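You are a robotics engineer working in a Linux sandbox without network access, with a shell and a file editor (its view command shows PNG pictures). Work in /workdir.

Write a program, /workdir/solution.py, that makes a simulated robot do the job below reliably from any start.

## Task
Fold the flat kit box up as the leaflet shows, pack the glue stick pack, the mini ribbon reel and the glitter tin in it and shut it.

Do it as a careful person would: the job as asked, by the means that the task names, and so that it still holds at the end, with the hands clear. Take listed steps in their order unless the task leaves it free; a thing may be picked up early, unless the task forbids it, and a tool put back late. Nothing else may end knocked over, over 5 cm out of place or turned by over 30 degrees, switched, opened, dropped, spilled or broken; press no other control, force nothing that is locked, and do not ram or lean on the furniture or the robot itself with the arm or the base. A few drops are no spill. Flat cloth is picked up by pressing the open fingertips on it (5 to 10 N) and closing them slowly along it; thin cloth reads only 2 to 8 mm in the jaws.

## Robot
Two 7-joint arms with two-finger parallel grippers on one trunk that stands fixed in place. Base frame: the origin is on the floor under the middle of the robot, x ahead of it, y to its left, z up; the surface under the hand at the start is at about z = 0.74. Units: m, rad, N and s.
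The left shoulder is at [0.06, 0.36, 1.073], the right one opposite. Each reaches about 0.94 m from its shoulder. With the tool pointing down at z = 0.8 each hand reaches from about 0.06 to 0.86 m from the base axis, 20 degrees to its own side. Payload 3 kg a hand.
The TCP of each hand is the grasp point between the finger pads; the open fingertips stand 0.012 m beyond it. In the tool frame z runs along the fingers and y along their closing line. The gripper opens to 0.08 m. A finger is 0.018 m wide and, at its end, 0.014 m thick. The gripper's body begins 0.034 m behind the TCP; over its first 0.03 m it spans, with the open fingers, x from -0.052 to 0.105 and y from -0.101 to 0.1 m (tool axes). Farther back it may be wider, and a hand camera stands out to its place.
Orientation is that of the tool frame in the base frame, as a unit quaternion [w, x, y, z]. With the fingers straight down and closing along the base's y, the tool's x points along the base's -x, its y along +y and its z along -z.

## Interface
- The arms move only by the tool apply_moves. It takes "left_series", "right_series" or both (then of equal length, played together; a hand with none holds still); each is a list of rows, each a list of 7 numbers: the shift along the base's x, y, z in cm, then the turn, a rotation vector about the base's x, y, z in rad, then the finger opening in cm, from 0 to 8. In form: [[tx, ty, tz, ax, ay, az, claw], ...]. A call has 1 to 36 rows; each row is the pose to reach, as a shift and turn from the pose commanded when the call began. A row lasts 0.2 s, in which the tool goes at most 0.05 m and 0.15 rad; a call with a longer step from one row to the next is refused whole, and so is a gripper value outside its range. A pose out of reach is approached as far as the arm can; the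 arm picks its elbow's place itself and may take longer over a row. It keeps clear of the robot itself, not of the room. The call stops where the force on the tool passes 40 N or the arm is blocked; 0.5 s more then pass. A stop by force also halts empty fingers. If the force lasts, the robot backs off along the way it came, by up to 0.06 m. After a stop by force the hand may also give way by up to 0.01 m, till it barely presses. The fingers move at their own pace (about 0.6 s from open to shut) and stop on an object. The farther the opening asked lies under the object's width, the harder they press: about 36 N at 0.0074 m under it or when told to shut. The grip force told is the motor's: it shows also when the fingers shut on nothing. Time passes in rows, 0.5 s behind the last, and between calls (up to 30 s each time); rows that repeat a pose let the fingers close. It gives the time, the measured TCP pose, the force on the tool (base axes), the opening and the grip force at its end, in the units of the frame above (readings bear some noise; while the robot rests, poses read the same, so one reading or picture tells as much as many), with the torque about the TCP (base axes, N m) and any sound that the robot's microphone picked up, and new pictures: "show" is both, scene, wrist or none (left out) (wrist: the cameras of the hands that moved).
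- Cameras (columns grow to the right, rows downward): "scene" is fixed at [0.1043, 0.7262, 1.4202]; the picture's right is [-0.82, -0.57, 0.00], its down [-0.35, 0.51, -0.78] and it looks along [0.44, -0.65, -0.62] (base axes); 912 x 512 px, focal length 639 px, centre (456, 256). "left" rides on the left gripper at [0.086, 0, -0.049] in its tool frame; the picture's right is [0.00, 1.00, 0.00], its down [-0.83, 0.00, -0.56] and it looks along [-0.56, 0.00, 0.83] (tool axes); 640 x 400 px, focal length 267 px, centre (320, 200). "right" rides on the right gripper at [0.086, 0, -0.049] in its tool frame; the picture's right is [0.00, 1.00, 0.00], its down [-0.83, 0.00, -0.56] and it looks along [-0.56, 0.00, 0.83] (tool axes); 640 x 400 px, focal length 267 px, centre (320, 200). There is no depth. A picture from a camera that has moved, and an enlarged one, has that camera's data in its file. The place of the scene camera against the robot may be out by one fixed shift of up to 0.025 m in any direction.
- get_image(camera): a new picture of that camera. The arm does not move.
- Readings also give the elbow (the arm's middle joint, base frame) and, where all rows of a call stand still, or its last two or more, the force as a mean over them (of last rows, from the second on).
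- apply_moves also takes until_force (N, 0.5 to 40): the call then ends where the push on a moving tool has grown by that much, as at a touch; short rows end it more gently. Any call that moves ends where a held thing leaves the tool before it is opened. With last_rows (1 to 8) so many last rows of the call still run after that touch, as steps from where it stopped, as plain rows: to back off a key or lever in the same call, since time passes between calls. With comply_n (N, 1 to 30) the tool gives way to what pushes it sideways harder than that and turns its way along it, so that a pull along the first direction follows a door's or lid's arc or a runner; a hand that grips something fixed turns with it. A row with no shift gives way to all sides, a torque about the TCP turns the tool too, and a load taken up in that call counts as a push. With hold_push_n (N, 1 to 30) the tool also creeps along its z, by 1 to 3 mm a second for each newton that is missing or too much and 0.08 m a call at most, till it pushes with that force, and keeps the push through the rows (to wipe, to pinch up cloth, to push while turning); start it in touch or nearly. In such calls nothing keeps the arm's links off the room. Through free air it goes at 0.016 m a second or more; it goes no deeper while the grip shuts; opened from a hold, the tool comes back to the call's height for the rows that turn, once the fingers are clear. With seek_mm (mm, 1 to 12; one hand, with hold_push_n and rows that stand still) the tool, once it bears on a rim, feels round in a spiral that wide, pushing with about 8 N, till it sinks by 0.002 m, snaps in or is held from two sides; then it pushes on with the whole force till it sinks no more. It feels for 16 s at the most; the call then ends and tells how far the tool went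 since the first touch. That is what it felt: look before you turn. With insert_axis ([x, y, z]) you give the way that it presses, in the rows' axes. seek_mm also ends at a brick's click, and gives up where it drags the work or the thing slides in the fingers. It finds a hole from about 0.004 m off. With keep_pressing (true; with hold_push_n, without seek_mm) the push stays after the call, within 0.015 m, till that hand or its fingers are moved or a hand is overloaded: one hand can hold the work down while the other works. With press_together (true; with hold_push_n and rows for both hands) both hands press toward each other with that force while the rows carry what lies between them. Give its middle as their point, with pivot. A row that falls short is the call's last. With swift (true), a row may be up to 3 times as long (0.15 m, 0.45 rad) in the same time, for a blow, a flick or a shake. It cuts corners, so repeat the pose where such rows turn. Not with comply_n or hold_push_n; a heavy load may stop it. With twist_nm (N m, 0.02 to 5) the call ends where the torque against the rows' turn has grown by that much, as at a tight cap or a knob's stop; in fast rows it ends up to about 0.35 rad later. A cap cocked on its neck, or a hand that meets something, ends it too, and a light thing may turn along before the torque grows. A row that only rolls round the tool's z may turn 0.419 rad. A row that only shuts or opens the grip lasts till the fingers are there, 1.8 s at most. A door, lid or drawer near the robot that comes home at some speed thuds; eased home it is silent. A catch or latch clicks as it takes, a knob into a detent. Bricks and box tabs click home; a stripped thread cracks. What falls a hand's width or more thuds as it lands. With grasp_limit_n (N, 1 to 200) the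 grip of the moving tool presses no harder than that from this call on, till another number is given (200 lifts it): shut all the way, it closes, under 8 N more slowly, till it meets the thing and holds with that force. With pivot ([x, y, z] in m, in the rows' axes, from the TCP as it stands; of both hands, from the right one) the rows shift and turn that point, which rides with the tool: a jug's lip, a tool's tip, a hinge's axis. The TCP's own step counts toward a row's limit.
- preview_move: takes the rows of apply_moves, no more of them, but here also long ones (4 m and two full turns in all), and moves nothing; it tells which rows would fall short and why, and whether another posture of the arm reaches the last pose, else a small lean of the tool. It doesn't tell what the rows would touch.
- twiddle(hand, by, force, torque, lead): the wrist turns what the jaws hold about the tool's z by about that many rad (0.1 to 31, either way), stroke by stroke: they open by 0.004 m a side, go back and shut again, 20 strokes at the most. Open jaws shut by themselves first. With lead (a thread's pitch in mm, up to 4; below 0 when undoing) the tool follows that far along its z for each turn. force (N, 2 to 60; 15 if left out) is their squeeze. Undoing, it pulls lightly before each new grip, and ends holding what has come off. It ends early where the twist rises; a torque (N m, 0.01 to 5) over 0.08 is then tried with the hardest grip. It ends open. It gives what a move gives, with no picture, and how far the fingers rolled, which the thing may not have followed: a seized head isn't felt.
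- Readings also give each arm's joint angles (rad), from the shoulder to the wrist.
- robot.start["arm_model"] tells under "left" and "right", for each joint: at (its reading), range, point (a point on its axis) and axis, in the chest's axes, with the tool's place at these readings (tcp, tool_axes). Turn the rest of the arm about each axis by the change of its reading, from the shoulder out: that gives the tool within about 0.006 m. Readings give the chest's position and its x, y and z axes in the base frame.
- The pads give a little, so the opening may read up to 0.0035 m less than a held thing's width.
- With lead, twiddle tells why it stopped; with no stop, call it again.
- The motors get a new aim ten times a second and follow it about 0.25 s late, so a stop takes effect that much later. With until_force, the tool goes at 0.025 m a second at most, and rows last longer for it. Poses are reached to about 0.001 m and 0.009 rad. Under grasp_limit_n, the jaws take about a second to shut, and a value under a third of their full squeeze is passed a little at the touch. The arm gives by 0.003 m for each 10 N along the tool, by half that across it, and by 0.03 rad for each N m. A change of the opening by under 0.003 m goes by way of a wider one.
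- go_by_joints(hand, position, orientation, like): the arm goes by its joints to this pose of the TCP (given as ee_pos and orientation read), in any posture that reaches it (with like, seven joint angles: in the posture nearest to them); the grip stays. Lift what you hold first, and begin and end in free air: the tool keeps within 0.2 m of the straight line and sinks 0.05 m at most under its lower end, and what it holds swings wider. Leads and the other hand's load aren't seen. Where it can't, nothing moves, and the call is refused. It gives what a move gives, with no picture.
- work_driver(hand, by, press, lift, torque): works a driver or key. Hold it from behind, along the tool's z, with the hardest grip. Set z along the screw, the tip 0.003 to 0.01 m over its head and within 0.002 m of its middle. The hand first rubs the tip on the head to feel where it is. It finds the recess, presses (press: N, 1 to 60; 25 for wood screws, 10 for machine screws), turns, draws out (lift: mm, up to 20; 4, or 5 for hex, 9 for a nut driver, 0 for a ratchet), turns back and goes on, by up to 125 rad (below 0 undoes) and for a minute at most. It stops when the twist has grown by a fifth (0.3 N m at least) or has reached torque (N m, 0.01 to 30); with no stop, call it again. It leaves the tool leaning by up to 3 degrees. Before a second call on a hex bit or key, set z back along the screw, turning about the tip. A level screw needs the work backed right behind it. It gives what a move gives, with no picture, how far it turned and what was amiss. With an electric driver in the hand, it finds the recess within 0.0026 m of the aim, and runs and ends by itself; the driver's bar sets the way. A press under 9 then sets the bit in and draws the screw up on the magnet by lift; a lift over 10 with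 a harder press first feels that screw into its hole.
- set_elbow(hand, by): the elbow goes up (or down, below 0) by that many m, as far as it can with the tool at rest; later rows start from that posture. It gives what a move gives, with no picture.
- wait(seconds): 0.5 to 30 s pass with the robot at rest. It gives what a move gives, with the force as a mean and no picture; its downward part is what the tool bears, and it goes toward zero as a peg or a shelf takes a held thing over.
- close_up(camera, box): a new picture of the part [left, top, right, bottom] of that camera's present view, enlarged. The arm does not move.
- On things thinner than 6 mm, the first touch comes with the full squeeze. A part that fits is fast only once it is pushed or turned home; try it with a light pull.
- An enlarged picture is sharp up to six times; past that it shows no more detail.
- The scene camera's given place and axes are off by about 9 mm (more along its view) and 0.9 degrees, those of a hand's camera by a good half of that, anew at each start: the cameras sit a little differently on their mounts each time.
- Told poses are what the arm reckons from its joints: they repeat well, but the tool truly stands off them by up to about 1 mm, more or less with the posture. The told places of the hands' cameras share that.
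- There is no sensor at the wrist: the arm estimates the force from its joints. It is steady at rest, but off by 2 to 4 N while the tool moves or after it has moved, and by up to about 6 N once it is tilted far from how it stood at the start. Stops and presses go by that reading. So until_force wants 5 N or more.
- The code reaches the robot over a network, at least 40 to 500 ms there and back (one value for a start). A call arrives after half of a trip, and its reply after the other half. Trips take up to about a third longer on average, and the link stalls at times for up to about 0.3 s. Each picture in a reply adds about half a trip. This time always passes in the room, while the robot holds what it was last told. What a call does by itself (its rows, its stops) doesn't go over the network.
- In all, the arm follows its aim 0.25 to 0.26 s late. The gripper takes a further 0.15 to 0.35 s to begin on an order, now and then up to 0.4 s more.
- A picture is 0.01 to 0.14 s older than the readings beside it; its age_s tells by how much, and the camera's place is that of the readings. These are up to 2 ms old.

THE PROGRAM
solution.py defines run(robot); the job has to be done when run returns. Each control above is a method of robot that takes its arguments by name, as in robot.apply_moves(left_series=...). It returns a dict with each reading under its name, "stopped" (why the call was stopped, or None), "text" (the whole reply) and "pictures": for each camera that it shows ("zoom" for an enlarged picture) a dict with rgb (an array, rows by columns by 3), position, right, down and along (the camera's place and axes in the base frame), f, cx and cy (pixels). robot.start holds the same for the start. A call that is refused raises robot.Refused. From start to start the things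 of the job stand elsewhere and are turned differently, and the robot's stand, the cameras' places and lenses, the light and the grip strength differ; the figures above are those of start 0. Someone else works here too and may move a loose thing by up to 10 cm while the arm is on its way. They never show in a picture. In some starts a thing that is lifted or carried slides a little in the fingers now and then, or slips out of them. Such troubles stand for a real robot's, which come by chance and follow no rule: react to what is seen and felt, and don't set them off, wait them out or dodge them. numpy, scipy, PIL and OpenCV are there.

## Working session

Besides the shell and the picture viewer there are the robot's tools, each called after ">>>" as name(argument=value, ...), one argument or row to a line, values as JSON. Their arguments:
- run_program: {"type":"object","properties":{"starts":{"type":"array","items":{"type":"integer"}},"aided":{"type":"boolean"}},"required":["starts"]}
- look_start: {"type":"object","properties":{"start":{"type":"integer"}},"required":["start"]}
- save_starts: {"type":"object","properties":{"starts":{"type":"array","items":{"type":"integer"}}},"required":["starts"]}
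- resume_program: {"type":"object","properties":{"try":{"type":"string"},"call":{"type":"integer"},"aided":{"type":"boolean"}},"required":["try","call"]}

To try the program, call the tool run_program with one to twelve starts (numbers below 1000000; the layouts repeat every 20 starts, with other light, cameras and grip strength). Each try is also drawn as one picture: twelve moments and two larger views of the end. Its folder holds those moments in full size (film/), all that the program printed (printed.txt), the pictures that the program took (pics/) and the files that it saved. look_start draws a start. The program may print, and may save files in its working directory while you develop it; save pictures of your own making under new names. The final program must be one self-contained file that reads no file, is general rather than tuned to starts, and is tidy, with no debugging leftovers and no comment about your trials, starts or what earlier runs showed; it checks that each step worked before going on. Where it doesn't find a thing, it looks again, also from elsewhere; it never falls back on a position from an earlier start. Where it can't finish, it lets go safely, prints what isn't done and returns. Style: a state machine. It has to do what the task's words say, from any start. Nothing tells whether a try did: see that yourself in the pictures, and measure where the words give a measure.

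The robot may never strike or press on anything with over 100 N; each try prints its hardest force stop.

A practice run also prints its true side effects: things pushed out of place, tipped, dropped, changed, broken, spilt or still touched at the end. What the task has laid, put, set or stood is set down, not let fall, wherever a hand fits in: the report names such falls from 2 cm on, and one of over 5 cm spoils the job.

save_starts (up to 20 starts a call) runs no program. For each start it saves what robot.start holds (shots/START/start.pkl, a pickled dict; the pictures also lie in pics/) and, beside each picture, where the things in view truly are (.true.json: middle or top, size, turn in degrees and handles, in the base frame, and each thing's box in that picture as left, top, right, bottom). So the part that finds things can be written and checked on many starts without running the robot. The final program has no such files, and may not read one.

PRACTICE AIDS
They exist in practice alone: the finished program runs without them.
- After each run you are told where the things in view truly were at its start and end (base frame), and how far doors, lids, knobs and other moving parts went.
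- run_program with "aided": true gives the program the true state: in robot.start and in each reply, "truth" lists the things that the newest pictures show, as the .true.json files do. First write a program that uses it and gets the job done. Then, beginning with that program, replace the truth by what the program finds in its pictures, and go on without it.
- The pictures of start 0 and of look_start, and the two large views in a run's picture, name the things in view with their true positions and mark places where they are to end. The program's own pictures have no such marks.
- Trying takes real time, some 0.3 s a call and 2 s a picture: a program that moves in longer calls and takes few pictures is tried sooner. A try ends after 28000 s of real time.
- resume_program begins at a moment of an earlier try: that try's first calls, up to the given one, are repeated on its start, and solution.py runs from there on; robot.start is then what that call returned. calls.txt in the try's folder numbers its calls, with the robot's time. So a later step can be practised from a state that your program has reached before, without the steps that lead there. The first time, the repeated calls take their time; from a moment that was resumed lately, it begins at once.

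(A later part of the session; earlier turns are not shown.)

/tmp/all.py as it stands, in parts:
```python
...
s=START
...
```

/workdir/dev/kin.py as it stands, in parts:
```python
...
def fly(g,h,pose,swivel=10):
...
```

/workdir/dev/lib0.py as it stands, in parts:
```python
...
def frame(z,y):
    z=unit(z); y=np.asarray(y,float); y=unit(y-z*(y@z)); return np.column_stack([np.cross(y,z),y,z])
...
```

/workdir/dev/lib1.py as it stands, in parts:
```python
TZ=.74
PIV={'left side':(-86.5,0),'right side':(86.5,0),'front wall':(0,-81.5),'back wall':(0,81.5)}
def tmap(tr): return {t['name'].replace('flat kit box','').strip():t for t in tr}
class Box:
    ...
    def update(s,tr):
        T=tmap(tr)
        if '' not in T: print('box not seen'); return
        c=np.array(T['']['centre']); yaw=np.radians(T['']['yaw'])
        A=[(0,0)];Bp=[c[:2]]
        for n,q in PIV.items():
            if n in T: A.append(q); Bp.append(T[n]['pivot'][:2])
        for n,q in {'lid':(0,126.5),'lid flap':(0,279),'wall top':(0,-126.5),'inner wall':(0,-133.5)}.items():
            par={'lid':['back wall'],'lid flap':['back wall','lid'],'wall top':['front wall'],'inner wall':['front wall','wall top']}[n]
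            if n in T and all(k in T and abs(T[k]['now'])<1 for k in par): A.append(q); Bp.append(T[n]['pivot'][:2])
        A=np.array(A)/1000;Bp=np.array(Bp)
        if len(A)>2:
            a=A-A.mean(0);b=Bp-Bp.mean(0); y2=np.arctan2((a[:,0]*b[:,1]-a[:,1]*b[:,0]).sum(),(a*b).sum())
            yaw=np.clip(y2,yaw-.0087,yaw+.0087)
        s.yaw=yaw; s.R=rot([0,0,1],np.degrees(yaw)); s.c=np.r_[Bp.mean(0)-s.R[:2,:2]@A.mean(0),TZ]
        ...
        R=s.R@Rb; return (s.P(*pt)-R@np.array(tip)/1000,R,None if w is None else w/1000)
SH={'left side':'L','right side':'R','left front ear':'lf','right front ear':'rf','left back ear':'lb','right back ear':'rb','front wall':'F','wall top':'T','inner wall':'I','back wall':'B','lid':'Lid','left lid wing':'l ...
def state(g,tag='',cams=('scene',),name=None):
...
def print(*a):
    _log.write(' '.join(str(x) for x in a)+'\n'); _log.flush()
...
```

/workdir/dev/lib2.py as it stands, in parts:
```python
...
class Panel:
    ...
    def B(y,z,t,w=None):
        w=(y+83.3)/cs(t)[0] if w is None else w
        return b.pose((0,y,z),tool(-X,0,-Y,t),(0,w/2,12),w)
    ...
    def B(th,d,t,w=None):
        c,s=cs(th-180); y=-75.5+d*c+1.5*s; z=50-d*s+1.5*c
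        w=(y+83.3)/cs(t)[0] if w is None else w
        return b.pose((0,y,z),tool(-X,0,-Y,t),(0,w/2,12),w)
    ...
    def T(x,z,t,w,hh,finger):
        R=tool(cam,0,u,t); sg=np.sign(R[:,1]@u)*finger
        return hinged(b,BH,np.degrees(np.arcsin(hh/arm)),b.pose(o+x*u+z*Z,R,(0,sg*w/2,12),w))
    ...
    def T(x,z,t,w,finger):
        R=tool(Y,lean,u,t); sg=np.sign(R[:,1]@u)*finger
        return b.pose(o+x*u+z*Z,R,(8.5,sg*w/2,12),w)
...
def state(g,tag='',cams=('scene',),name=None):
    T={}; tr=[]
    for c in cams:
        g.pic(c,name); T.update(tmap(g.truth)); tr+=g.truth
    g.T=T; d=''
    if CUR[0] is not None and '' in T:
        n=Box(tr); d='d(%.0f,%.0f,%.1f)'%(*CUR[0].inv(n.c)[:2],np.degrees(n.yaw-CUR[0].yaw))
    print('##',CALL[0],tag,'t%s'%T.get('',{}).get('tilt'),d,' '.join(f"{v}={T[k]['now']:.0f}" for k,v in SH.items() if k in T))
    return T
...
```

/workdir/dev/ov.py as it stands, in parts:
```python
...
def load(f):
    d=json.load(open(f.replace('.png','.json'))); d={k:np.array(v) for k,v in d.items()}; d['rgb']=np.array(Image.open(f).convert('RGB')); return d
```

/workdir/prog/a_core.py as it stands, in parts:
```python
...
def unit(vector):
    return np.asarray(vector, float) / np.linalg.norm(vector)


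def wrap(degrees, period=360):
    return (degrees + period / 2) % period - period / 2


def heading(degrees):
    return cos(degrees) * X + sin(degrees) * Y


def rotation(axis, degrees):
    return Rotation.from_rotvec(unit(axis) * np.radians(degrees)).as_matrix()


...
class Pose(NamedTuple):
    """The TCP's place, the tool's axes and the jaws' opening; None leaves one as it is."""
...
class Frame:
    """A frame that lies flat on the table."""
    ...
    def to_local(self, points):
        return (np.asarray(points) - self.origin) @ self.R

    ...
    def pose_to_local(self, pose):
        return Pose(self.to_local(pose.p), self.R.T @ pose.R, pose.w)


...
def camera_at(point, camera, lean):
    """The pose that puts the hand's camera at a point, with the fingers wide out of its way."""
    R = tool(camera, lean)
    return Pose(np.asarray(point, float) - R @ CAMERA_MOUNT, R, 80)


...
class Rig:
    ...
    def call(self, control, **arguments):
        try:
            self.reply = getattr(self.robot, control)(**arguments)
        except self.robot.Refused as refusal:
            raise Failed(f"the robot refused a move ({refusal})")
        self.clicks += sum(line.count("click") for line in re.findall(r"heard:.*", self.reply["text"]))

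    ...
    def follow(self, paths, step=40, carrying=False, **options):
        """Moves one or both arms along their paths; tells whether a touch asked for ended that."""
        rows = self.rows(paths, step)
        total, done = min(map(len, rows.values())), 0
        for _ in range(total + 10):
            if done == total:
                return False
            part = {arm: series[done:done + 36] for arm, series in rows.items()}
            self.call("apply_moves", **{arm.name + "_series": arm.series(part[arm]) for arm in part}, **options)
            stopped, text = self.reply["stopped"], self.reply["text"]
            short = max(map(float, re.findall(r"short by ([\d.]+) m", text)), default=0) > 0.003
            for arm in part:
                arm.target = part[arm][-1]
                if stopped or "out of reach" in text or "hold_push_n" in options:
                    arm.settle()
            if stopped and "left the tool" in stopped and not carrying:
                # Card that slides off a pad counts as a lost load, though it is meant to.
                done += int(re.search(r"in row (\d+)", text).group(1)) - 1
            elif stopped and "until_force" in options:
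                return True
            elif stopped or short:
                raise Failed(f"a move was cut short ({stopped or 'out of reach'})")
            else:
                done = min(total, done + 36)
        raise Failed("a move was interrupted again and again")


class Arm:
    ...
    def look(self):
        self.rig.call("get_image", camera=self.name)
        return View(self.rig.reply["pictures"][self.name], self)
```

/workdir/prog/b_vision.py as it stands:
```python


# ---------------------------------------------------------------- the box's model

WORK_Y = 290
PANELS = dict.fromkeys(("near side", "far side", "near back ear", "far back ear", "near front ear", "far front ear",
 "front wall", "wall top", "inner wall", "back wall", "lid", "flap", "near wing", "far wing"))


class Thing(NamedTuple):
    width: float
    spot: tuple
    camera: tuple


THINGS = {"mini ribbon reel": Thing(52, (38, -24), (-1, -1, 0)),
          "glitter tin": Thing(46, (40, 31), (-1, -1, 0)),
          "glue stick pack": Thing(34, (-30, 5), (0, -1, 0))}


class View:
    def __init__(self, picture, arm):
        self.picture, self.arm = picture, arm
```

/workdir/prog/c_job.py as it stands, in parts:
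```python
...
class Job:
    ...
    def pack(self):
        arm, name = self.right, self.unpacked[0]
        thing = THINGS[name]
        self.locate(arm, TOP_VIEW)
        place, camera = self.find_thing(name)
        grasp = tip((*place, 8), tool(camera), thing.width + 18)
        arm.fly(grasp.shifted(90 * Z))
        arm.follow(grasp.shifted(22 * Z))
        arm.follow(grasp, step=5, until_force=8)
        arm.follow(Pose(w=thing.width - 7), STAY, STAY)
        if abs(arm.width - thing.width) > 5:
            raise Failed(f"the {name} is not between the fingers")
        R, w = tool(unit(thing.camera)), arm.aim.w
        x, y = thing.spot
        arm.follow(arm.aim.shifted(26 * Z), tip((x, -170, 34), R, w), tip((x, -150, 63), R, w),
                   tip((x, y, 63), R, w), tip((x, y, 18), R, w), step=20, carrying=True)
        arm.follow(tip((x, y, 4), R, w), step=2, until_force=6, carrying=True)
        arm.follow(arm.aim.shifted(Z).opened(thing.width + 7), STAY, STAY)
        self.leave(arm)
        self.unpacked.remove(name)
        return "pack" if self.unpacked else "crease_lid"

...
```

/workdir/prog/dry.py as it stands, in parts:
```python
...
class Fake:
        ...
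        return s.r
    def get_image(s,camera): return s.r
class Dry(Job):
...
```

```bash
cd /workdir; python3 -c "
import json
d=json.load(open('shots/1/pics/'+[f for f in __import__('os').listdir('shots/1/pics') if 'scene.true' in f][0]))
print(json.dumps(d)[:6000])
"; ls shots/1/pics; sed -n 1,80p dev/lib0.py
```

```text
{"time_s": 0.0, "things": [{"name": "flat kit box", "centre": [0.463, 0.198, 0.741], "size": [0.173, 0.163, 0.003], "yaw": -1.0, "tilt": 0, "foot_top_z": [0.74, 0.743], "box": [416, 210, 563, 328]}, {"name": "glue stick pack", "centre": [0.617, -0.156, 0.752], "size": [0.104, 0.034, 0.017], "yaw": 163.0, "tilt": 0, "foot_top_z": [0.744, 0.761], "box": [486, 84, 535, 123]}, {"name": "flat kit box inside", "top": [0.463, 0.2, 0.743], "size": [0.146, 0.126], "yaw": -1.0}, {"name": "mini ribbon reel", "centre": [0.581, -0.303, 0.753], "size": [0.052, 0.052, 0.018], "yaw": 174.0, "tilt": 0, "foot_top_z": [0.744, 0.762], "box": [546, 57, 573, 80]}, {"name": "glitter tin", "centre": [0.567, -0.217, 0.753], "size": [0.046, 0.046, 0.018], "yaw": 149.0, "tilt": 0, "foot_top_z": [0.744, 0.762], "box": [535, 83, 560, 104]}, {"name": "box leaflet", "centre": [0.797, 0.219, 0.873], "size": [0.42, 0.193, 0.265], "yaw": -96.0, "tilt": 0, "foot_top_z": [0.74, 1.005], "box": [126, 30, 434, 303]}, {"name": "order tray", "centre": [0.59, -0.226, 0.746], "size": [0.16, 0.25, 0.012], "yaw": 159.0, "tilt": 0, "foot_top_z": [0.74, 0.752], "box": [468, 48, 609, 137]}, {"name": "flat kit box right side", "centre": [0.572, 0.197, 0.741], "moves": "turns", "axis": [-0.01, -1.0, 0.0], "pivot": [0.549, 0.198, 0.741], "now": 0.0, "shut_open": [90.0, 0.0], "box": [393, 201, 469, 276]}, {"name": "flat kit box right back ear", "centre": [0.572, 0.301, 0.741], "handles": [[0.568, 0.32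, 0.741]], "moves": "turns", "axis": [1.0, -0.01, 0.0], "pivot": [0.573, 0.276, 0.741], "now": 0.0, "shut_open": [90.0, 0.0], "box": [380, 264, 415, 299]}, {"name": "flat kit box right front ear", "centre": [0.57, 0.091, 0.741], "handles": [[0.566, 0.068, 0.741]], "moves": "turns", "axis": [-1.0, 0.01, 0.0], "pivot": [0.571, 0.119, 0.741], "now": -0.0, "shut_open": [90.0, 0.0], "box": [448, 182, 485, 210]}, {"name": "flat kit box back wall", "centre": [0.464, 0.303, 0.741], "moves": "turns", "axis": [1.0, -0.01, 0.0], "pivot": [0.463, 0.28, 0.741], "now": -0.0, "shut_open": [90.0, 0.0], "box": [399, 277, 513, 351]}, {"name": "flat kit box front wall", "centre": [0.461, 0.094, 0.741], "moves": "turns", "axis": [-1.0, 0.01, 0.0], "pivot": [0.462, 0.117, 0.741], "now": -0.0, "shut_open": [90.0, 0.0], "box": [470, 193, 575, 252]}, {"name": "flat kit box right lid wing", "centre": [0.564, 0.404, 0.741], "handles": [[0.576, 0.414, 0.741]], "moves": "turns", "axis": [-0.01, -1.0, 0.0], "pivot": [0.547, 0.401, 0.741], "now": 0.0, "shut_open": [90.0, 0.0], "box": [328, 301, 399, 374]}, {"name": "flat kit box wall top", "centre": [0.461, 0.068, 0.741], "moves": "turns", "axis": [-1.0, 0.01, 0.0], "pivot": [0.461, 0.072, 0.741], "now": -0.0, "shut_open": [90.0, 0.0], "box": [485, 191, 574, 232]}, {"name": "flat kit box inner wall", "centre": [0.461, 0.043, 0.741], "handles": [[0.461, 0.029, 0.741]], "moves": "turns", "axis": [-1.0, 0.01, 0.0], "pivot": [0.461, 0.065, 0.741], "now": -0.0, "shut_open": [90.0, 0.0], "box": [487, 177, 584, 230]}, {"name": "purple t-shirt", "centre": [0.832, -0.255, 0.776], "corners": [[0.727, -0.307, 0.745], [0.804, -0.346, 0.753], [0.935, -0.194, 0.746], [0.85, -0.158, 0.751]], "top_z": 0.865, "own_corners": [[0.832, -0.175, 0.742], [0.843, -0.248, 0.742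], [0.74, -0.302, 0.741], [0.915, -0.2, 0.741]], "lies_open": 0.19, "neck": [0.819, -0.337, 0.745], "box": [391, 0, 498, 70]}]}
000_left.json
000_left.png
000_left.true.json
000_right.json
000_right.png
000_right.true.json
000_scene.json
000_scene.png
000_scene.true.json
import numpy as np, pickle, cv2
from PIL import Image
from scipy.spatial.transform import Rotation as Rot
np.set_printoptions(precision=4,suppress=True,linewidth=200)
def unit(v):
    v=np.asarray(v,float); return v/np.linalg.norm(v)
def quatR(q): return Rot.from_quat([q[1],q[2],q[3],q[0]]).as_matrix()
def rot(axis,deg): return Rot.from_rotvec(unit(axis)*np.radians(deg)).as_matrix()
DOWN=np.diag([-1.,1,-1])
def frame(z,y):
    z=unit(z); y=np.asarray(y,float); y=unit(y-z*(y@z)); return np.column_stack([np.cross(y,z),y,z])
STRICT=True
class Abort(Exception): pass
CALL=[0]
class Count:
    def __init__(s,r): s._r=r
    def __getattr__(s,n):
        v=getattr(s._r,n)
        if n in('start','Refused'): return v
        def f(*a,**k):
            CALL[0]+=1; return v(*a,**k)
        return f
def run(robot):
    try: main(Count(robot))
    except Abort: print('ABORT')
class Rig:
    def __init__(s,robot):
        s.r=robot; s.last=robot.start; s.cmd={}
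        for h in('left','right'):
            s.sync(h); s.cmd[h][2]=s.last[h+'_gripper_width']*(s.last[h+'_grip_force']<5)
    def pose(s,h): return np.array(s.last[h+'_ee_pos']),quatR(s.last[h+'_orientation'])
    def sync(s,h):
        p,R=s.pose(h); w=s.cmd[h][2] if h in s.cmd else .08
        s.cmd[h]=[p,R,w]
    def F(s,h): return np.array(s.last[h+'_contact_force'])
    def play(s,paths,step=.04,turn=.12,**kw):
        """paths: hand -> list of (p,R,w)"""
        n=max(len(v) for v in paths.values())
        cur={h:list(s.cmd[h]) for h in paths}; seq={h:[] for h in paths}
        for i in range(n):
            tg={}; k=1
            for h,v in paths.items():
                t=v[min(i,len(v)-1)]; t=[cur[h][j] if j>=len(t) or t[j] is None else t[j] for j in range(3)]
                t[0]=np.asarray(t[0],float)
                rv=Rot.from_matrix(t[1]@cur[h][1].T).as_rotvec(); tg[h]=(t,rv)
                k=max(k,int(np.ceil(np.linalg.norm(t[0]-cur[h][0])/step-1e-6)),int(np.ceil(np.linalg.norm(rv)/turn-1e-6)))
            for h,(t,rv) in tg.items():
                for j in range(1,k+1):
                    a=j/k; seq[h].append((cur[h][0]+a*(t[0]-cur[h][0]),Rot.from_rotvec(a*rv).as_matrix()@cur[h][1],cur[h][2]+a*(t[2]-cur[h][2])))
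                cur[h]=t
        N=len(next(iter(seq.values())))
        i=0
        while i<N:
            m=min(36,N-i)
            for h in seq:
                for j in range(m):
                    if np.linalg.norm(Rot.from_matrix(seq[h][i+j][1]@s.cmd[h][1].T).as_rotvec())>2.9: m=j;break
            a={}
            for h in seq:
                p0,R0,_=s.cmd[h]
                a[h+'_series']=[[*map(float,(p-p0)*100),*map(float,Rot.from_matrix(R@R0.T).as_rotvec()),float(min(8,max(0,w*100)))] for p,R,w in seq[h][i:i+m]]
            k2=dict(kw)
            if i+m<N: k2.pop('show',None)
            s.last=s.r.apply_moves(**a,**k2)
            for h in seq: s.cmd[h]=list(seq[h][i+m-1])
            notes=[l for l in s.last['text'].split('\n') if not l.startswith(('time','left_','right_','chest','left joints allow','right joints allow','stops so far'))]
            s.notes=notes
            if notes and 'changed by as much' not in notes[0]: print('NOTE',[n[:220] for n in notes])
            if 'left the tool' in str(s.last['stopped']):
                import re
                row=int(re.search(r'stopped in row (\d+)',s.last['text']).group(1))
                for h in seq: s.sync(h)
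                i+=max(1,row-1) if i+max(1,row-1)<N else N-1-i; s.last['stopped']=None; continue
            short=any('short' in n for n in notes)
            if s.last['stopped'] or short or 'hold_push_n' in kw or 'comply_n' in kw:
                for h in seq: s.sync(h)
                if short and STRICT: raise Abort()
                if s.last['stopped'] or short: break
            i+=m
        return s.last
```

```bash
cd /workdir; cat > prog/d_dev.py <<'EOF'


# ================================================================ DEV
import pickle, os, traceback
np.set_printoptions(precision=1, suppress=True, linewidth=200)
_log = open('log.txt', 'a')
def log(*a):
    _log.write(' '.join(str(x) for x in a) + '\n'); _log.flush()
PIV = {'left side': (-86.5, 0), 'right side': (86.5, 0), 'front wall': (0, -81.5), 'back wall': (0, 81.5)}
SH = {'left side':'L','right side':'R','left front ear':'lf','right front ear':'rf','left back ear':'lb','right back ear':'rb','front wall':'F','wall top':'T','inner wall':'I','back wall':'B','lid':'Lid','left lid wing':'lw','right lid wing':'rw','lid flap':'fl'}
def tmap(tr): return {t['name'].replace('flat kit box', '').strip(): t for t in tr}
def truth_frame(T):
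    c = np.array(T['']['centre']); yaw = np.radians(T['']['yaw']); A = [(0, 0)]; B = [c[:2]]
    for n, q in PIV.items():
        if n in T: A.append(q); B.append(T[n]['pivot'][:2])
    for n, q in {'lid': (0, 126.5), 'lid flap': (0, 279), 'wall top': (0, -126.5), 'inner wall': (0, -133.5)}.items():
        par = {'lid': ['back wall'], 'lid flap': ['back wall', 'lid'], 'wall top': ['front wall'], 'inner wall': ['front wall', 'wall top']}[n]
        if n in T and all(k in T and abs(T[k]['now']) < 1 for k in par): A.append(q); B.append(T[n]['pivot'][:2])
    A = np.array(A); B = np.array(B) * 1000
    if len(A) > 2:
        a = A - A.mean(0); b = B - B.mean(0)
        yaw = np.clip(np.arctan2((a[:, 0] * b[:, 1] - a[:, 1] * b[:, 0]).sum(), (a * b).sum()), yaw - .0087, yaw + .0087)
    R = rotation(Z, np.degrees(yaw))[:2, :2]
    return Frame(*(B.mean(0) - R @ A.mean(0)), np.degrees(yaw))
CALL = [0]
class Count:
    def __init__(s, r): s._r = r
    def __getattr__(s, n):
        v = getattr(s._r, n)
        if n in ('start', 'Refused'): return v
        def f(*a, **k):
            CALL[0] += 1; r = v(*a, **k)
            if r.get('stopped') and 'until_force' not in k: log('   stop', CALL[0], r['stopped'][:90])
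            if 'short by' in r['text']: log('   short', CALL[0], re.findall(r'.*short by.*', r['text'])[0][:150])
            for l in re.findall(r'heard:.*', r['text']): log('   ', CALL[0], l)
            return r
        return f
class Dev(Job):
    state = ''
    def note(s, arm):
        rep = s.rig.reply; T = tmap(rep.get('truth') or [])
        pic = dict(rep['pictures'][arm.name]); pic['rgb'] = cv2.imencode('.png', pic['rgb'])[1]
        f = s.rig.frame
        pickle.dump(dict(pic=pic, truth=rep.get('truth'), state=s.state, arm=arm.name, angles=dict(s.angles), frame=(*f.origin, f.yaw),
                         hands={a.name: tuple(a.measured) for a in (s.left, s.right)}), open('v%03d.pkl' % CALL[0], 'wb'))
        return T
    def shot(s, arm):
        s.rig.call('get_image', camera=arm.name); return s.note(arm)
    def angles_line(s, T):
        return ' '.join(f"{v}={T[k]['now']:.0f}" for k, v in SH.items() if k in T and abs(T[k]['now']) > .6)
    def locate(s, arm, view):
        arm.fly(view); T = s.shot(arm)
        if '' not in T: log('  box not in view'); return
        f = truth_frame(T); o = s.rig.frame
        log('  loc', CALL[0], arm.name[0], 'drift', o.to_local(f.origin)[:2], round(f.yaw - o.yaw, 1), 't%s' % T['']['tilt'], s.angles_line(T))
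        s.rig.frame = f
    def find_blank(s):
        s.shot(s.right); T = s.shot(s.left); s.rig.frame = truth_frame(T)
        s.table_edge = EDGES[min(EDGES, key=lambda k: np.hypot(*(np.array(k) - s.rig.frame.origin[:2])))]
        log('blank', s.rig.frame.origin, s.rig.frame.yaw, 'edge', s.table_edge)
    def calibrate(s):
        look = Arm.look
        def spy(arm):
            v = look(arm); s.T = s.note(arm); return v
        Arm.look = spy
        try: return super().calibrate()
        finally: Arm.look = look
    def fit_cameras(s, views):
        f = truth_frame(s.T); o = s.rig.frame
        log('  cal drift', o.to_local(f.origin)[:2], round(f.yaw - o.yaw, 1)); s.rig.frame = f
    def find_thing(s, name):
        s.right.fly(s.rig.frame.pose_to_local(camera_at((470, -220, 740 + 300), -X, -20))); T = s.shot(s.right)
        t = T[name]; yaw = t['yaw'] - s.rig.frame.yaw
        camera = heading(wrap(yaw - 225, 180) + 225) if 'pack' in name else unit([-1, -1, 0])
        log('  thing', name, t['centre'], t['yaw'])
        return s.rig.frame.to_local(np.array(t['centre']) * 1000)[:2], camera
    def run(s):
        state = FIRST
        while state not in ('done', LAST):
            pickle.dump((state, s.rig.frame.origin, s.rig.frame.yaw, s.angles, s.table_edge, s.work_x, s.grip and tuple(s.grip), s.unpacked,
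                         [(a.job, tuple(a.target), a.mount) for a in (s.left, s.right)]), open('s_%s_%d.pkl' % (state, CALL[0]), 'wb'))
            log(state, CALL[0], 't=%.0f' % s.rig.reply['time']); s.state = state
            try: state = getattr(s, state)()
            except Exception as e:
                log('FAILED', CALL[0], repr(e) if isinstance(e, Failed) else traceback.format_exc(), 'w', s.left.width, s.right.width); break
        s.rig.call('get_image', camera='scene'); log('END', s.angles_line(tmap(s.rig.reply.get('truth') or [])))
def run(robot):
    global FIRST
    j = Dev(Count(robot))
    if RESUME:
        FIRST, o, yaw, j.angles, j.table_edge, j.work_x, grip, j.unpacked, arms = pickle.loads(RESUME)
        j.rig.frame = Frame(o[0], o[1], yaw, o[2]); j.grip = grip and Pose(*grip)
        for a, (job, t, m) in zip((j.left, j.right), arms): a.job, a.target, a.mount = job, Pose(*t), m
    j.run()
EOF
cat dev/layout.py | head -40; python3 dev/layout.py 2>&1 | head -30
```

```text
import json,glob,numpy as np,cv2
def things(s):
    T={}
    for f in glob.glob(f'shots/{s}/pics/*.true.json'):
        for t in json.load(open(f))['things']: T[t['name']]=t
    return T
def R2(d): c,s=np.cos(np.radians(d)),np.sin(np.radians(d)); return np.array([[c,-s],[s,c]])
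def rect(t): return np.array(t['centre'][:2])+(np.array([[1,1],[1,-1],[-1,-1],[-1,1]])*np.array(t['size'][:2])/2)@R2(t['yaw']).T
half=[(83,-177),(83,-133),(89,-137),(130,-137),(131,130),(89,130),(120,170),(120,258),(79,279),(68,316)]
OUT=np.array(half+[(-x,y) for x,y in half[::-1]])/1000
if __name__=='__main__':
    tiles=[]
    for s in range(20):
        T=things(s); b=T['flat kit box']; im=np.full((300,400,3),255,np.uint8)
        px=lambda p:np.int32(np.c_[(0.8-p[:,1])*300,(1.1-p[:,0])*300])
        o=np.array(b['centre'][:2])+OUT@R2(b['yaw']).T
        cv2.polylines(im,[px(o)],True,(150,100,0),1)
        info=''
        for n,t in T.items():
            if n in('box leaflet','order tray','glue stick pack','mini ribbon reel','glitter tin'):
                cv2.polylines(im,[px(rect(t))],True,(0,0,200),1)
            if 'shirt' in n: cv2.polylines(im,[px(np.array(t['corners'])[:,:2])],True,(200,0,200),1)
        if 'box leaflet' in T:
            q=(rect(T['box leaflet'])-b['centre'][:2])@R2(b['yaw']); q=q[np.argsort(q[:,0])[:2]]*1000
            q=q[np.argsort(q[:,1])]
            info=f"leaf gap@0 {np.interp(0,q[:,1],q[:,0])-131:.0f} relyaw {T['box leaflet']['yaw']+90-b['yaw']:.0f} by {q[0,1]:.0f}..{q[1,1]:.0f}"
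        if 'order tray' in T:
            q=rect(T['order tray']); P=np.vstack([np.linspace(q[i],q[(i+1)%4],30) for i in range(4)]); P=(P-b['centre'][:2])@R2(b['yaw'])*1000
            m=abs(P[:,0])<130
            if m.any(): info+=f" traygap {-177-P[m,1].max():.0f}"
        print(s,b['centre'][:2],b['yaw'],info)
        cv2.line(im,(0,270),(400,270),(0,0,0)); cv2.line(im,(240,0),(240,300),(200,200,200)); cv2.putText(im,str(s),(5,20),0,.6,(0,0,0),2); tiles.append(im)
    cv2.imwrite('pics/layouts.png',np.vstack([np.hstack(tiles[i:i+5]) for i in range(0,20,5)])[:,:,::-1])
0 [0.576, 0.163] -14.0 leaf gap@0 -6 relyaw 27 by 145..232
1 [0.463, 0.198] -1.0 leaf gap@0 103 relyaw -5 by -174..244 traygap 100
2 [0.544, 0.27] 16.0  traygap 65
3 [0.448, 0.187] 24.0 leaf gap@0 132 relyaw -8 by -226..190 traygap -16
4 [0.465, 0.021] 2.0 leaf gap@0 36 relyaw -15 by -224..182 traygap 23
5 [0.431, 0.222] 6.0 leaf gap@0 88 relyaw -16 by -235..169 traygap 102
6 [0.409, 0.144] -22.0 leaf gap@0 47 relyaw 28 by 280..371 traygap 33
7 [0.587, 0.119] 1.0  traygap 30
8 [0.389, 0.14] -34.0 
9 [0.578, 0.288] 3.0  traygap 36
10 [0.451, 0.236] 16.0 leaf gap@0 117 relyaw -15 by -231..175 traygap 2
11 [0.486, 0.048] 24.0  traygap -27
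12 [0.407, 0.204] -27.0 leaf gap@0 33 relyaw 27 by 193..281 traygap 127
13 [0.499, 0.187] -36.0 
14 [0.627, 0.156] 0.0  traygap 3
15 [0.462, 0.21] -3.0 
16 [0.566, 0.186] -19.0  traygap 81
17 [0.489, 0.244] 15.0  traygap 101
18 [0.531, 0.182] 21.0  traygap 31
19 [0.423, 0.216] -9.0 leaf gap@0 85 relyaw 8 by -119..297 traygap 25
```

```bash
cd /workdir; cat > dev/edges.py <<'EOF'
import pickle,numpy as np,cv2,json,glob
def ortho(p,x0,x1,y0,y1,s,z=.74):
    xs=np.arange(x0,x1,s); ys=np.arange(y0,y1,s); P=np.stack([*np.meshgrid(xs,ys,indexing='ij'),np.full((len(xs),len(ys)),z)],-1)
    d=P-p['position']; zz=d@np.array(p['along'])
    u=p['cx']+p['f']*(d@np.array(p['right']))/zz; v=p['cy']+p['f']*(d@np.array(p['down']))/zz
    return cv2.remap(p['rgb'],u.astype('f4'),v.astype('f4'),cv2.INTER_LINEAR),xs,ys
E={};tiles=[]
for s in range(20):
    st=pickle.load(open(f'shots/{s}/start.pkl','rb')); p=st['pictures']['scene']
    im,xs,ys=ortho(p,.1,.9,-.5,.6,.004)
    f=im.astype(float); r=(f[...,0]-f[...,2])/(f.sum(-1)+1); valid=f.sum(-1)>0
    prof=np.array([np.median(r[i][valid[i]]) if valid[i].sum()>10 else 0 for i in range(len(xs))])
    g=np.convolve(prof,[1,1,0,-1,-1],'same'); k=g[10:90].argmax()+10
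    T={}
    for fn in glob.glob(f'shots/{s}/pics/*.true.json'):
        for t in json.load(open(fn))['things']: T[t['name']]=t
    c=T['flat kit box']['centre']; E[(round(c[0]*1000),round(c[1]*1000))]=round(xs[k]*1000)
    im=im.copy(); im[k]=(0,255,0); im=im[::-1,::-1].copy(); cv2.putText(im,str(s),(5,20),0,.6,(255,255,0),2); tiles.append(im)
print(E); open('prog/edges.txt','w').write('EDGES='+repr(E)+'\n')
cv2.imwrite('pics/tmp.png',np.vstack([np.hstack(tiles[i:i+5]) for i in range(0,20,5)])[:,:,::-1])
EOF
python3 dev/edges.py
cat > prog/mk <<'EOF'
#!/usr/bin/env python3
"""prog/mk [final] | [FIRST-pickle|-] [LAST]"""
import sys,subprocess
d='/workdir/prog/'; s=''.join(open(d+f).read() for f in('a_core.py','b_vision.py','c_job.py'))
a=sys.argv[1:]
if a[:1]!=['final']:
    res=open(a[0],'rb').read() if a and a[0]!='-' else None
    s+='\n'+open(d+'edges.txt').read()+f'RESUME={res!r}\nFIRST="survey"\nLAST={a[1] if len(a)>1 else None!r}\n'+open(d+'d_dev.py').read()
    if res: s+='\nCALL[0]=%s\n'%a[0].split('_')[-1][:-4]
open('/workdir/solution.py','w').write(s); compile(s,'solution.py','exec')
EOF
chmod +x prog/mk; prog/mk
```

```text
{(576, 163): 164, (463, 198): 144, (544, 270): 144, (448, 187): 232, (465, 21): 244, (431, 222): 148, (409, 144): 160, (587, 119): 172, (389, 140): 140, (578, 288): 440, (451, 236): 156, (486, 48): 208, (407, 204): 156, (499, 187): 152, (627, 156): 168, (462, 210): 152, (566, 186): 148, (489, 244): 216, (531, 182): 164, (423, 216): 140}
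```

View /workdir/pics/tmp.png

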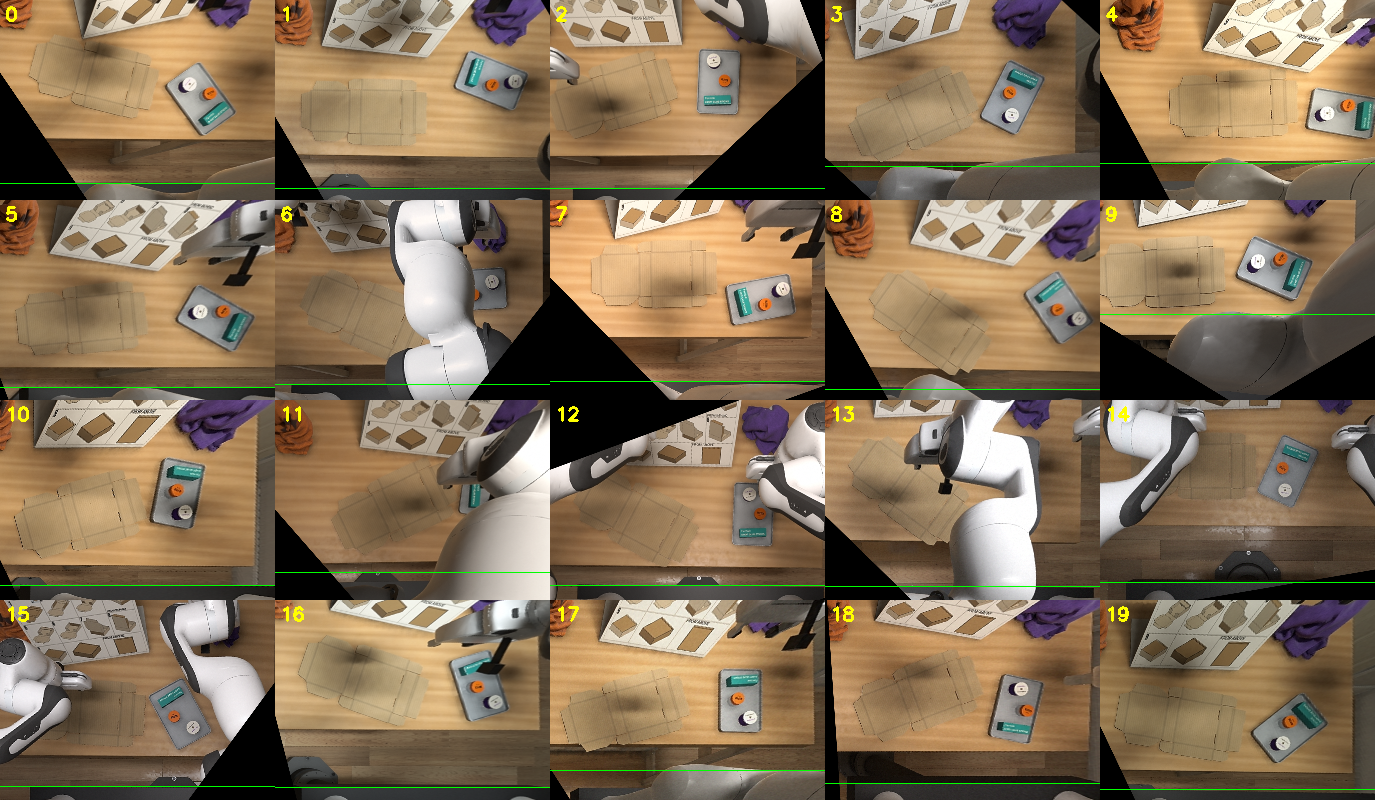

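```bash
cd /workdir; python3 - <<'EOF'
exec(open('prog/edges.txt').read())
v=[344,276,280,252,248,228,212,348,212,390,240,280,220,328,388,260,384,320,296,232]
open('prog/edges.txt','w').write('EDGES='+repr(dict(zip(EDGES,v)))+'\n')
EOF
prog/mk; cat > dev/L <<'EOF'
#!/bin/bash
# dev/L [n runs] [width]
cd /workdir; for d in $(dev/last ${1:-1}); do echo "=== $d"; cut -c1-${2:-200} ${d}log.txt | sed -E 's/ (lf|rf|lb|rb)=(89|9[0-3])\b//g; s/\[ +/[/g; s/ +/ /g' | awk '/^ /{printf " |%s",$0;next}{printf "\n%s",$0}END{print ""}'; tail -3 ${d}printed.txt | cut -c1-250; done
EOF
chmod +x dev/L
```

```text
(no output)
```

>>> run_program(
  starts=[1],
  aided=true,
)

```text
start 1: the program crashed; ended at 4 s after 3 calls; force stops 0; side effects: none; picture: runs/064_start1/film.png
truly, at the start (base frame, m): flat kit box middle [0.463, 0.198, 0.741], turned -1.0 degrees; glue stick pack middle [0.617, -0.156, 0.752], turned 163.0 degrees; flat kit box inside top [0.463, 0.2, 0.743], turned -1.0 degrees; mini ribbon reel middle [0.581, -0.303, 0.753], turned 174.0 degrees; glitter tin middle [0.567, -0.217, 0.753], turned 149.0 degrees; box leaflet middle [0.797, 0.219, 0.873], turned -96.0 degrees; order tray middle [0.59, -0.226, 0.746], turned 159.0 degrees; flat kit box right side middle [0.572, 0.197, 0.741], turned to 0.0 degrees (shut 90.0, open 0.0); flat kit box right back ear middle [0.572, 0.301, 0.741], turned to 0.0 degrees (shut 90.0, open 0.0); flat kit box right front ear middle [0.57, 0.091, 0.741], turned to -0.0 degrees (shut 90.0, open 0.0); flat kit box back wall middle [0.464, 0.303, 0.741], turned to -0.0 degrees (shut 90.0, open 0.0); flat kit box front wall middle [0.461, 0.094, 0.741], turned to -0.0 degrees (shut 90.0, open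 0.0); flat kit box right lid wing middle [0.564, 0.404, 0.741], turned to 0.0 degrees (shut 90.0, open 0.0); flat kit box wall top middle [0.461, 0.068, 0.741], turned to -0.0 degrees (shut 90.0, open 0.0); flat kit box inner wall middle [0.461, 0.043, 0.741], turned to -0.0 degrees (shut 90.0, open 0.0); purple t-shirt middle [0.832, -0.255, 0.776], its own corners (two of the hem, then the upper outer ends) [[0.832, -0.175, 0.742], [0.843, -0.248, 0.742], [0.74, -0.302, 0.741], [0.915, -0.2, 0.741]], the middle of its top edge [0.819, -0.337, 0.745], 19% lying open
truly, at the end (base frame, m): flat kit box middle [0.463, 0.198, 0.741], turned -1.0 degrees; glue stick pack middle [0.617, -0.156, 0.752], turned 163.0 degrees; flat kit box inside top [0.463, 0.2, 0.743], turned -1.0 degrees; mini ribbon reel middle [0.581, -0.303, 0.753], turned 174.0 degrees; glitter tin middle [0.567, -0.217, 0.753], turned 149.0 degrees; flat kit box left side middle [0.353, 0.2, 0.741], turned to 0.0 degrees (shut 90.0, open 0.0); flat kit box back wall middle [0.464, 0.303, 0.741], turned to -0.0 degrees (shut 90.0, open 0.0); flat kit box front wall middle [0.461, 0.094, 0.741], turned to -0.0 degrees (shut 90.0, open 0.0); flat kit box left back ear middle [0.355, 0.303, 0.741], turned to 0.0 degrees (shut 90.0, open 0.0); flat kit box left front ear middle [0.352, 0.093, 0.741], turned to -0.0 degrees (shut 90.0, open 0.0); order tray middle [0.59, -0.226, 0.746], turned 159.0 degrees; flat kit box wall top middle [0.461, 0.068, 0.741], turned to -0.0 degrees (shut 90.0, open 0.0); flat kit box right side middle [0.572, 0.197, 0.741], turned to 0.0 degrees (shut 90.0, open 0.0); flat kit box inner wall middle [0.461, 0.043, 0.741], turned to -0.0 degrees (shut 90.0, open 0.0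); flat kit box right back ear middle [0.572, 0.301, 0.741], turned to 0.0 degrees (shut 90.0, open 0.0); flat kit box right front ear middle [0.57, 0.091, 0.741], turned to -0.0 degrees (shut 90.0, open 0.0)
truly, parts that move: flat kit box right side turns from 90 (shut) to 0 (open) degrees: 0 at the start, 0 to 0 on the way, 0 at the end; flat kit box right back ear turns from 90 (shut) to 0 (open) degrees: 0 at the start, 0 to 0 on the way, 0 at the end; flat kit box right front ear turns from 90 (shut) to 0 (open) degrees: -0 at the start, -0 to -0 on the way, -0 at the end; flat kit box back wall turns from 90 (shut) to 0 (open) degrees: -0 at the start, -0 to -0 on the way, -0 at the end; flat kit box front wall turns from 90 (shut) to 0 (open) degrees: -0 at the start, -0 to -0 on the way, -0 at the end; flat kit box right lid wing turns from 90 (shut) to 0 (open) degrees: 0 at the start, 0 to 0 on the way, 0 at the end; flat kit box wall top turns from 90 (shut) to 0 (open) degrees: -0 at the start, -0 to -0 on the way, -0 at the end; flat kit box inner wall turns from 90 (shut) to 0 (open) degrees: -0 at the start, -0 to -0 on the way, -0 at the end
Traceback (most recent call last):
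  File "solution.py", line 969, in run
    try: state = getattr(s, state)()
                 ~~~~~~~~~~~~~~~~~^^
  File "solution.py", line 466, in survey
    self.find_blank()
    ~~~~~~~~~~~~~~~^^
  File "solution.py", line 944, in find_blank
    s.shot(s.right); T = s.shot(s.left); s.rig.frame = truth_frame(T)
    ~~~~~~^^^^^^^^^
  File "solution.py", line 934, in shot
    s.rig.call('get_image', camera=arm.name); return s.note(arm)
                                                     ~~~~~~^^^^^
  File "solution.py", line 931, in note
    hands={a.name: tuple(a.measured) for a in (s.left, s.right)}), open('v%03d.pkl' % CALL[0], 'wb'))
                         ^^^^^^^^^^
  File "solution.py", line 252, in measured
    R = Rotation.from_quat(np.roll(self.reading("orientation"), -1)).as_matrix()
                                   ~~~~~~~~~~~~^^^^^^^^^^^^^^^
  File "solution.py", line 248, in reading
    return np.array(self.rig.reply[f"{self.name}_{key}"], float)
                    ~~~~~~~~~~~~~~^^^^^^^^^^^^^^^^^^^^^^
KeyError: 'left_orientation'

During handling of the above exception, another exception occurred:

Traceback (most recent call last):
  File "solution.py", line 980, in run
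    j.run()
    ~~~~~^^
  File "solution.py", line 971, in run
    log('FAILED', CALL[0], repr(e) if isinstance(e, Failed) else traceback.format_exc(), 'w', s.left.width, s.right.width); break
                                                                                              ^^^^^^^^^^^^
  File "solution.py", line 261, in width
    return 1000 * float(self.reading("gripper_width"))
                        ~~~~~~~~~~~~^^^^^^^^^^^^^^^^^
  File "solution.py", line 248, in reading
    return np.array(self.rig.reply[f"{self.name}_{key}"], float)
                    ~~~~~~~~~~~~~~^^^^^^^^^^^^^^^^^^^^^^
KeyError: 'left_gripper_width'
```

```bash
cd /workdir; dev/L
```

```text
=== /workdir/runs/064_start1/

survey 0 t=0
    return np.array(self.rig.reply[f"{self.name}_{key}"], float)
                    ~~~~~~~~~~~~~~^^^^^^^^^^^^^^^^^^^^^^
KeyError: 'left_gripper_width'
```

```bash
cd /workdir; python3 - <<'EOF'
s=open('prog/a_core.py').read()
s=s.replace("self.reply = getattr(self.robot, control)(**arguments)","self.reply = {**self.reply, **getattr(self.robot, control)(**arguments)}")
open('prog/a_core.py','w').write(s)
EOF
prog/mk
```

```text
(no output)
```

>>> run_program(
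  starts=[1],
  aided=true,
)

```text
start 1: the program ran to its end; ended at 179 s after 88 calls; force stops 0; side effects: none; picture: runs/065_start1/film.png
truly, at the start (base frame, m): flat kit box middle [0.463, 0.198, 0.741], turned -1.0 degrees; glue stick pack middle [0.617, -0.156, 0.752], turned 163.0 degrees; flat kit box inside top [0.463, 0.2, 0.743], turned -1.0 degrees; mini ribbon reel middle [0.581, -0.303, 0.753], turned 174.0 degrees; glitter tin middle [0.567, -0.217, 0.753], turned 149.0 degrees; box leaflet middle [0.797, 0.219, 0.873], turned -96.0 degrees; order tray middle [0.59, -0.226, 0.746], turned 159.0 degrees; flat kit box right side middle [0.572, 0.197, 0.741], turned to 0.0 degrees (shut 90.0, open 0.0); flat kit box right back ear middle [0.572, 0.301, 0.741], turned to 0.0 degrees (shut 90.0, open 0.0); flat kit box right front ear middle [0.57, 0.091, 0.741], turned to -0.0 degrees (shut 90.0, open 0.0); flat kit box back wall middle [0.464, 0.303, 0.741], turned to -0.0 degrees (shut 90.0, open 0.0); flat kit box front wall middle [0.461, 0.094, 0.741], turned to -0.0 degrees (shut 90.0, open 0.0); flat kit box right lid wing middle [0.564, 0.404, 0.741], turned to 0.0 degrees (shut 90.0, open 0.0); flat kit box wall top middle [0.461, 0.068, 0.741], turned to -0.0 degrees (shut 90.0, open 0.0); flat kit box inner wall middle [0.461, 0.043, 0.741], turned to -0.0 degrees (shut 90.0, open 0.0); purple t-shirt middle [0.832, -0.255, 0.776], its own corners (two of the hem, then the upper outer ends) [[0.832, -0.175, 0.742], [0.843, -0.248, 0.742], [0.74, -0.302, 0.741], [0.915, -0.2, 0.741]], the middle of its top edge [0.819, -0.337, 0.745], 19% lying open
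truly, at the end (base frame, m): flat kit box middle [0.442, 0.291, 0.741], turned 0.0 degrees; glue stick pack middle [0.617, -0.156, 0.752], turned 163.0 degrees; flat kit box inside top [0.441, 0.292, 0.743], turned 0.0 degrees; flat kit box left back ear middle [0.374, 0.37, 0.769], turned to 87.3 degrees (shut 90.0, open 0.0); flat kit box left side middle [0.35, 0.29, 0.764], turned to 76.6 degrees (shut 90.0, open 0.0); flat kit box back wall middle [0.441, 0.395, 0.741], turned to 0.0 degrees (shut 90.0, open 0.0); flat kit box left front ear middle [0.345, 0.184, 0.762], turned to -11.6 degrees (shut 90.0, open 0.0); flat kit box left lid wing middle [0.341, 0.496, 0.742], turned to 1.0 degrees (shut 90.0, open 0.0); flat kit box right back ear middle [0.509, 0.369, 0.77], turned to 89.5 degrees (shut 90.0, open 0.0); flat kit box lid middle [0.44, 0.494, 0.742], turned to -0.0 degrees (shut 90.0, open 0.0); flat kit box front wall middle [0.442, 0.186, 0.742], turned to 0.1 degrees (shut 90.0, open 0.0); flat kit box wall top middle [0.442, 0.16, 0.742], turned to -0.0 degrees (shut 90.0, open 0.0); flat kit box right side middle [0.534, 0.291, 0.763], turned to 74.5 degrees (shut 90.0, open 0.0); flat kit box inner wall middle [0.442, 0.135, 0.742], turned to -0.0 degrees (shut 90.0, open 0.0); flat kit box right front ear middle [0.535, 0.184, 0.763], turned to -0.8 degrees (shut 90.0, open 0.0); flat kit box right lid wing middle [0.54, 0.497, 0.742], turned to 0.0 degrees (shut 90.0, open 0.0)
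truly, parts that move: flat kit box right side turns from 90 (shut) to 0 (open) degrees: 0 at the start, 0 to 141.3 on the way, 74.5 at the end; flat kit box right back ear turns from 90 (shut) to 0 (open) degrees: 0 at the start, -7.5 to 168 on the way, 89.5 at the end; flat kit box right front ear turns from 90 (shut) to 0 (open) degrees: -0 at the start, -7.4 to -0 on the way, -0.8 at the end; flat kit box back wall turns from 90 (shut) to 0 (open) degrees: -0 at the start, -0 to 0.5 on the way, 0 at the end; flat kit box front wall turns from 90 (shut) to 0 (open) degrees: -0 at the start, -0 to 0.1 on the way, 0.1 at the end; flat kit box right lid wing turns from 90 (shut) to 0 (open) degrees: 0 at the start, 0 to 0 on the way, 0 at the end; flat kit box wall top turns from 90 (shut) to 0 (open) degrees: -0 at the start, -0 to -0 on the way, -0 at the end; flat kit box inner wall turns from 90 (shut) to 0 (open) degrees: -0 at the start, -0 to -0 on the way, -0 at the end
```

```bash
cd /workdir; dev/L
```

```text
=== /workdir/runs/065_start1/

survey 0 t=0
blank [462.5 198.4 740. ] -0.5086097092816881 edge 276
square_up 4 t=4
calibrate 10 t=18 | cal drift [8.6 -36.4] -1.6
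near_side 20 t=36 | loc 36 r drift [4. 1.6] 0.4 t0 L=10
far_side 43 t=84 | loc 46 l drift [-0.1 -0.4] 0.1 t0 L=90 lf=-12 lb=-12 | loc 50 l drift [-0.5 0.6] 0.3 t0 L=123 lf=-12 lb=-12 | loc 61 l drift [-3. 0.9] 0.0 t0 L=123 R=19 lf=-12 lb=-12
back_ears 68 t=134 | loc 70 l drift [-0.3 0. ] 0.1 t0 L=90 R=74 lf=-12 rf=-1 lb=-12 rb=-1 | loc 79 l drift [0.3 -0.4] -0.2 t0 L=90 R=75 lf=-12 rf=-1 lb=-12 | short 87 right hand out of reach, approached as far as the arm can: row 3 (row 3: the arm would meet the other arm; short by 0.008 m and 0.0 rad)
FAILED 87 Failed('a move was cut short (out of reach)') w 34.5 32.2
END L=77 R=74 lf=-12 rf=-1 lb=87 lw=1
```

```bash
cd /workdir; sed -n 1,22p runs/065_start1/calls.txt | cut -c1-220; ls runs/065_start1 runs/065_start1/pics | head -80
```

```text
1 1.7 s go_by_joints
2 3.9 s go_by_joints
3 4.1 s get_image
4 4.5 s get_image
5 8.1 s go_by_joints
6 9.6 s apply_moves
7 11.2 s apply_moves
8 13.2 s apply_moves
9 16.5 s apply_moves
10 18.0 s apply_moves
11 22.2 s go_by_joints
12 22.4 s get_image
13 25.2 s go_by_joints
14 25.4 s get_image
15 27.7 s go_by_joints
16 30.2 s go_by_joints
17 30.4 s get_image
18 33.5 s go_by_joints
19 33.7 s get_image
20 35.6 s go_by_joints
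21 38.9 s go_by_joints
22 40.2 s apply_moves
runs/065_start1:
calls.txt
film
film.png
log.txt
pics
printed.txt
s_back_ears_68.pkl
s_calibrate_10.pkl
s_far_side_43.pkl
s_near_side_20.pkl
s_square_up_4.pkl
s_survey_0.pkl
solution.py
v003.pkl
v004.pkl
v012.pkl
v014.pkl
v017.pkl
v019.pkl
v036.pkl
v046.pkl
v050.pkl
v061.pkl
v070.pkl
v079.pkl

runs/065_start1/pics:
000_left.json
000_left.png
000_right.json
000_right.png
000_scene.json
000_scene.png
003_right.json
003_right.png
004_left.json
004_left.png
015_left.json
015_left.png
017_left.json
017_left.png
021_right.json
021_right.png
024_right.json
024_right.png
046_right.json
046_right.png
059_left.json
059_left.png
064_left.json
064_left.png
078_left.json
078_left.png
090_left.json
090_left.png
102_left.json
102_left.png
113_scene.json
113_scene.png
```

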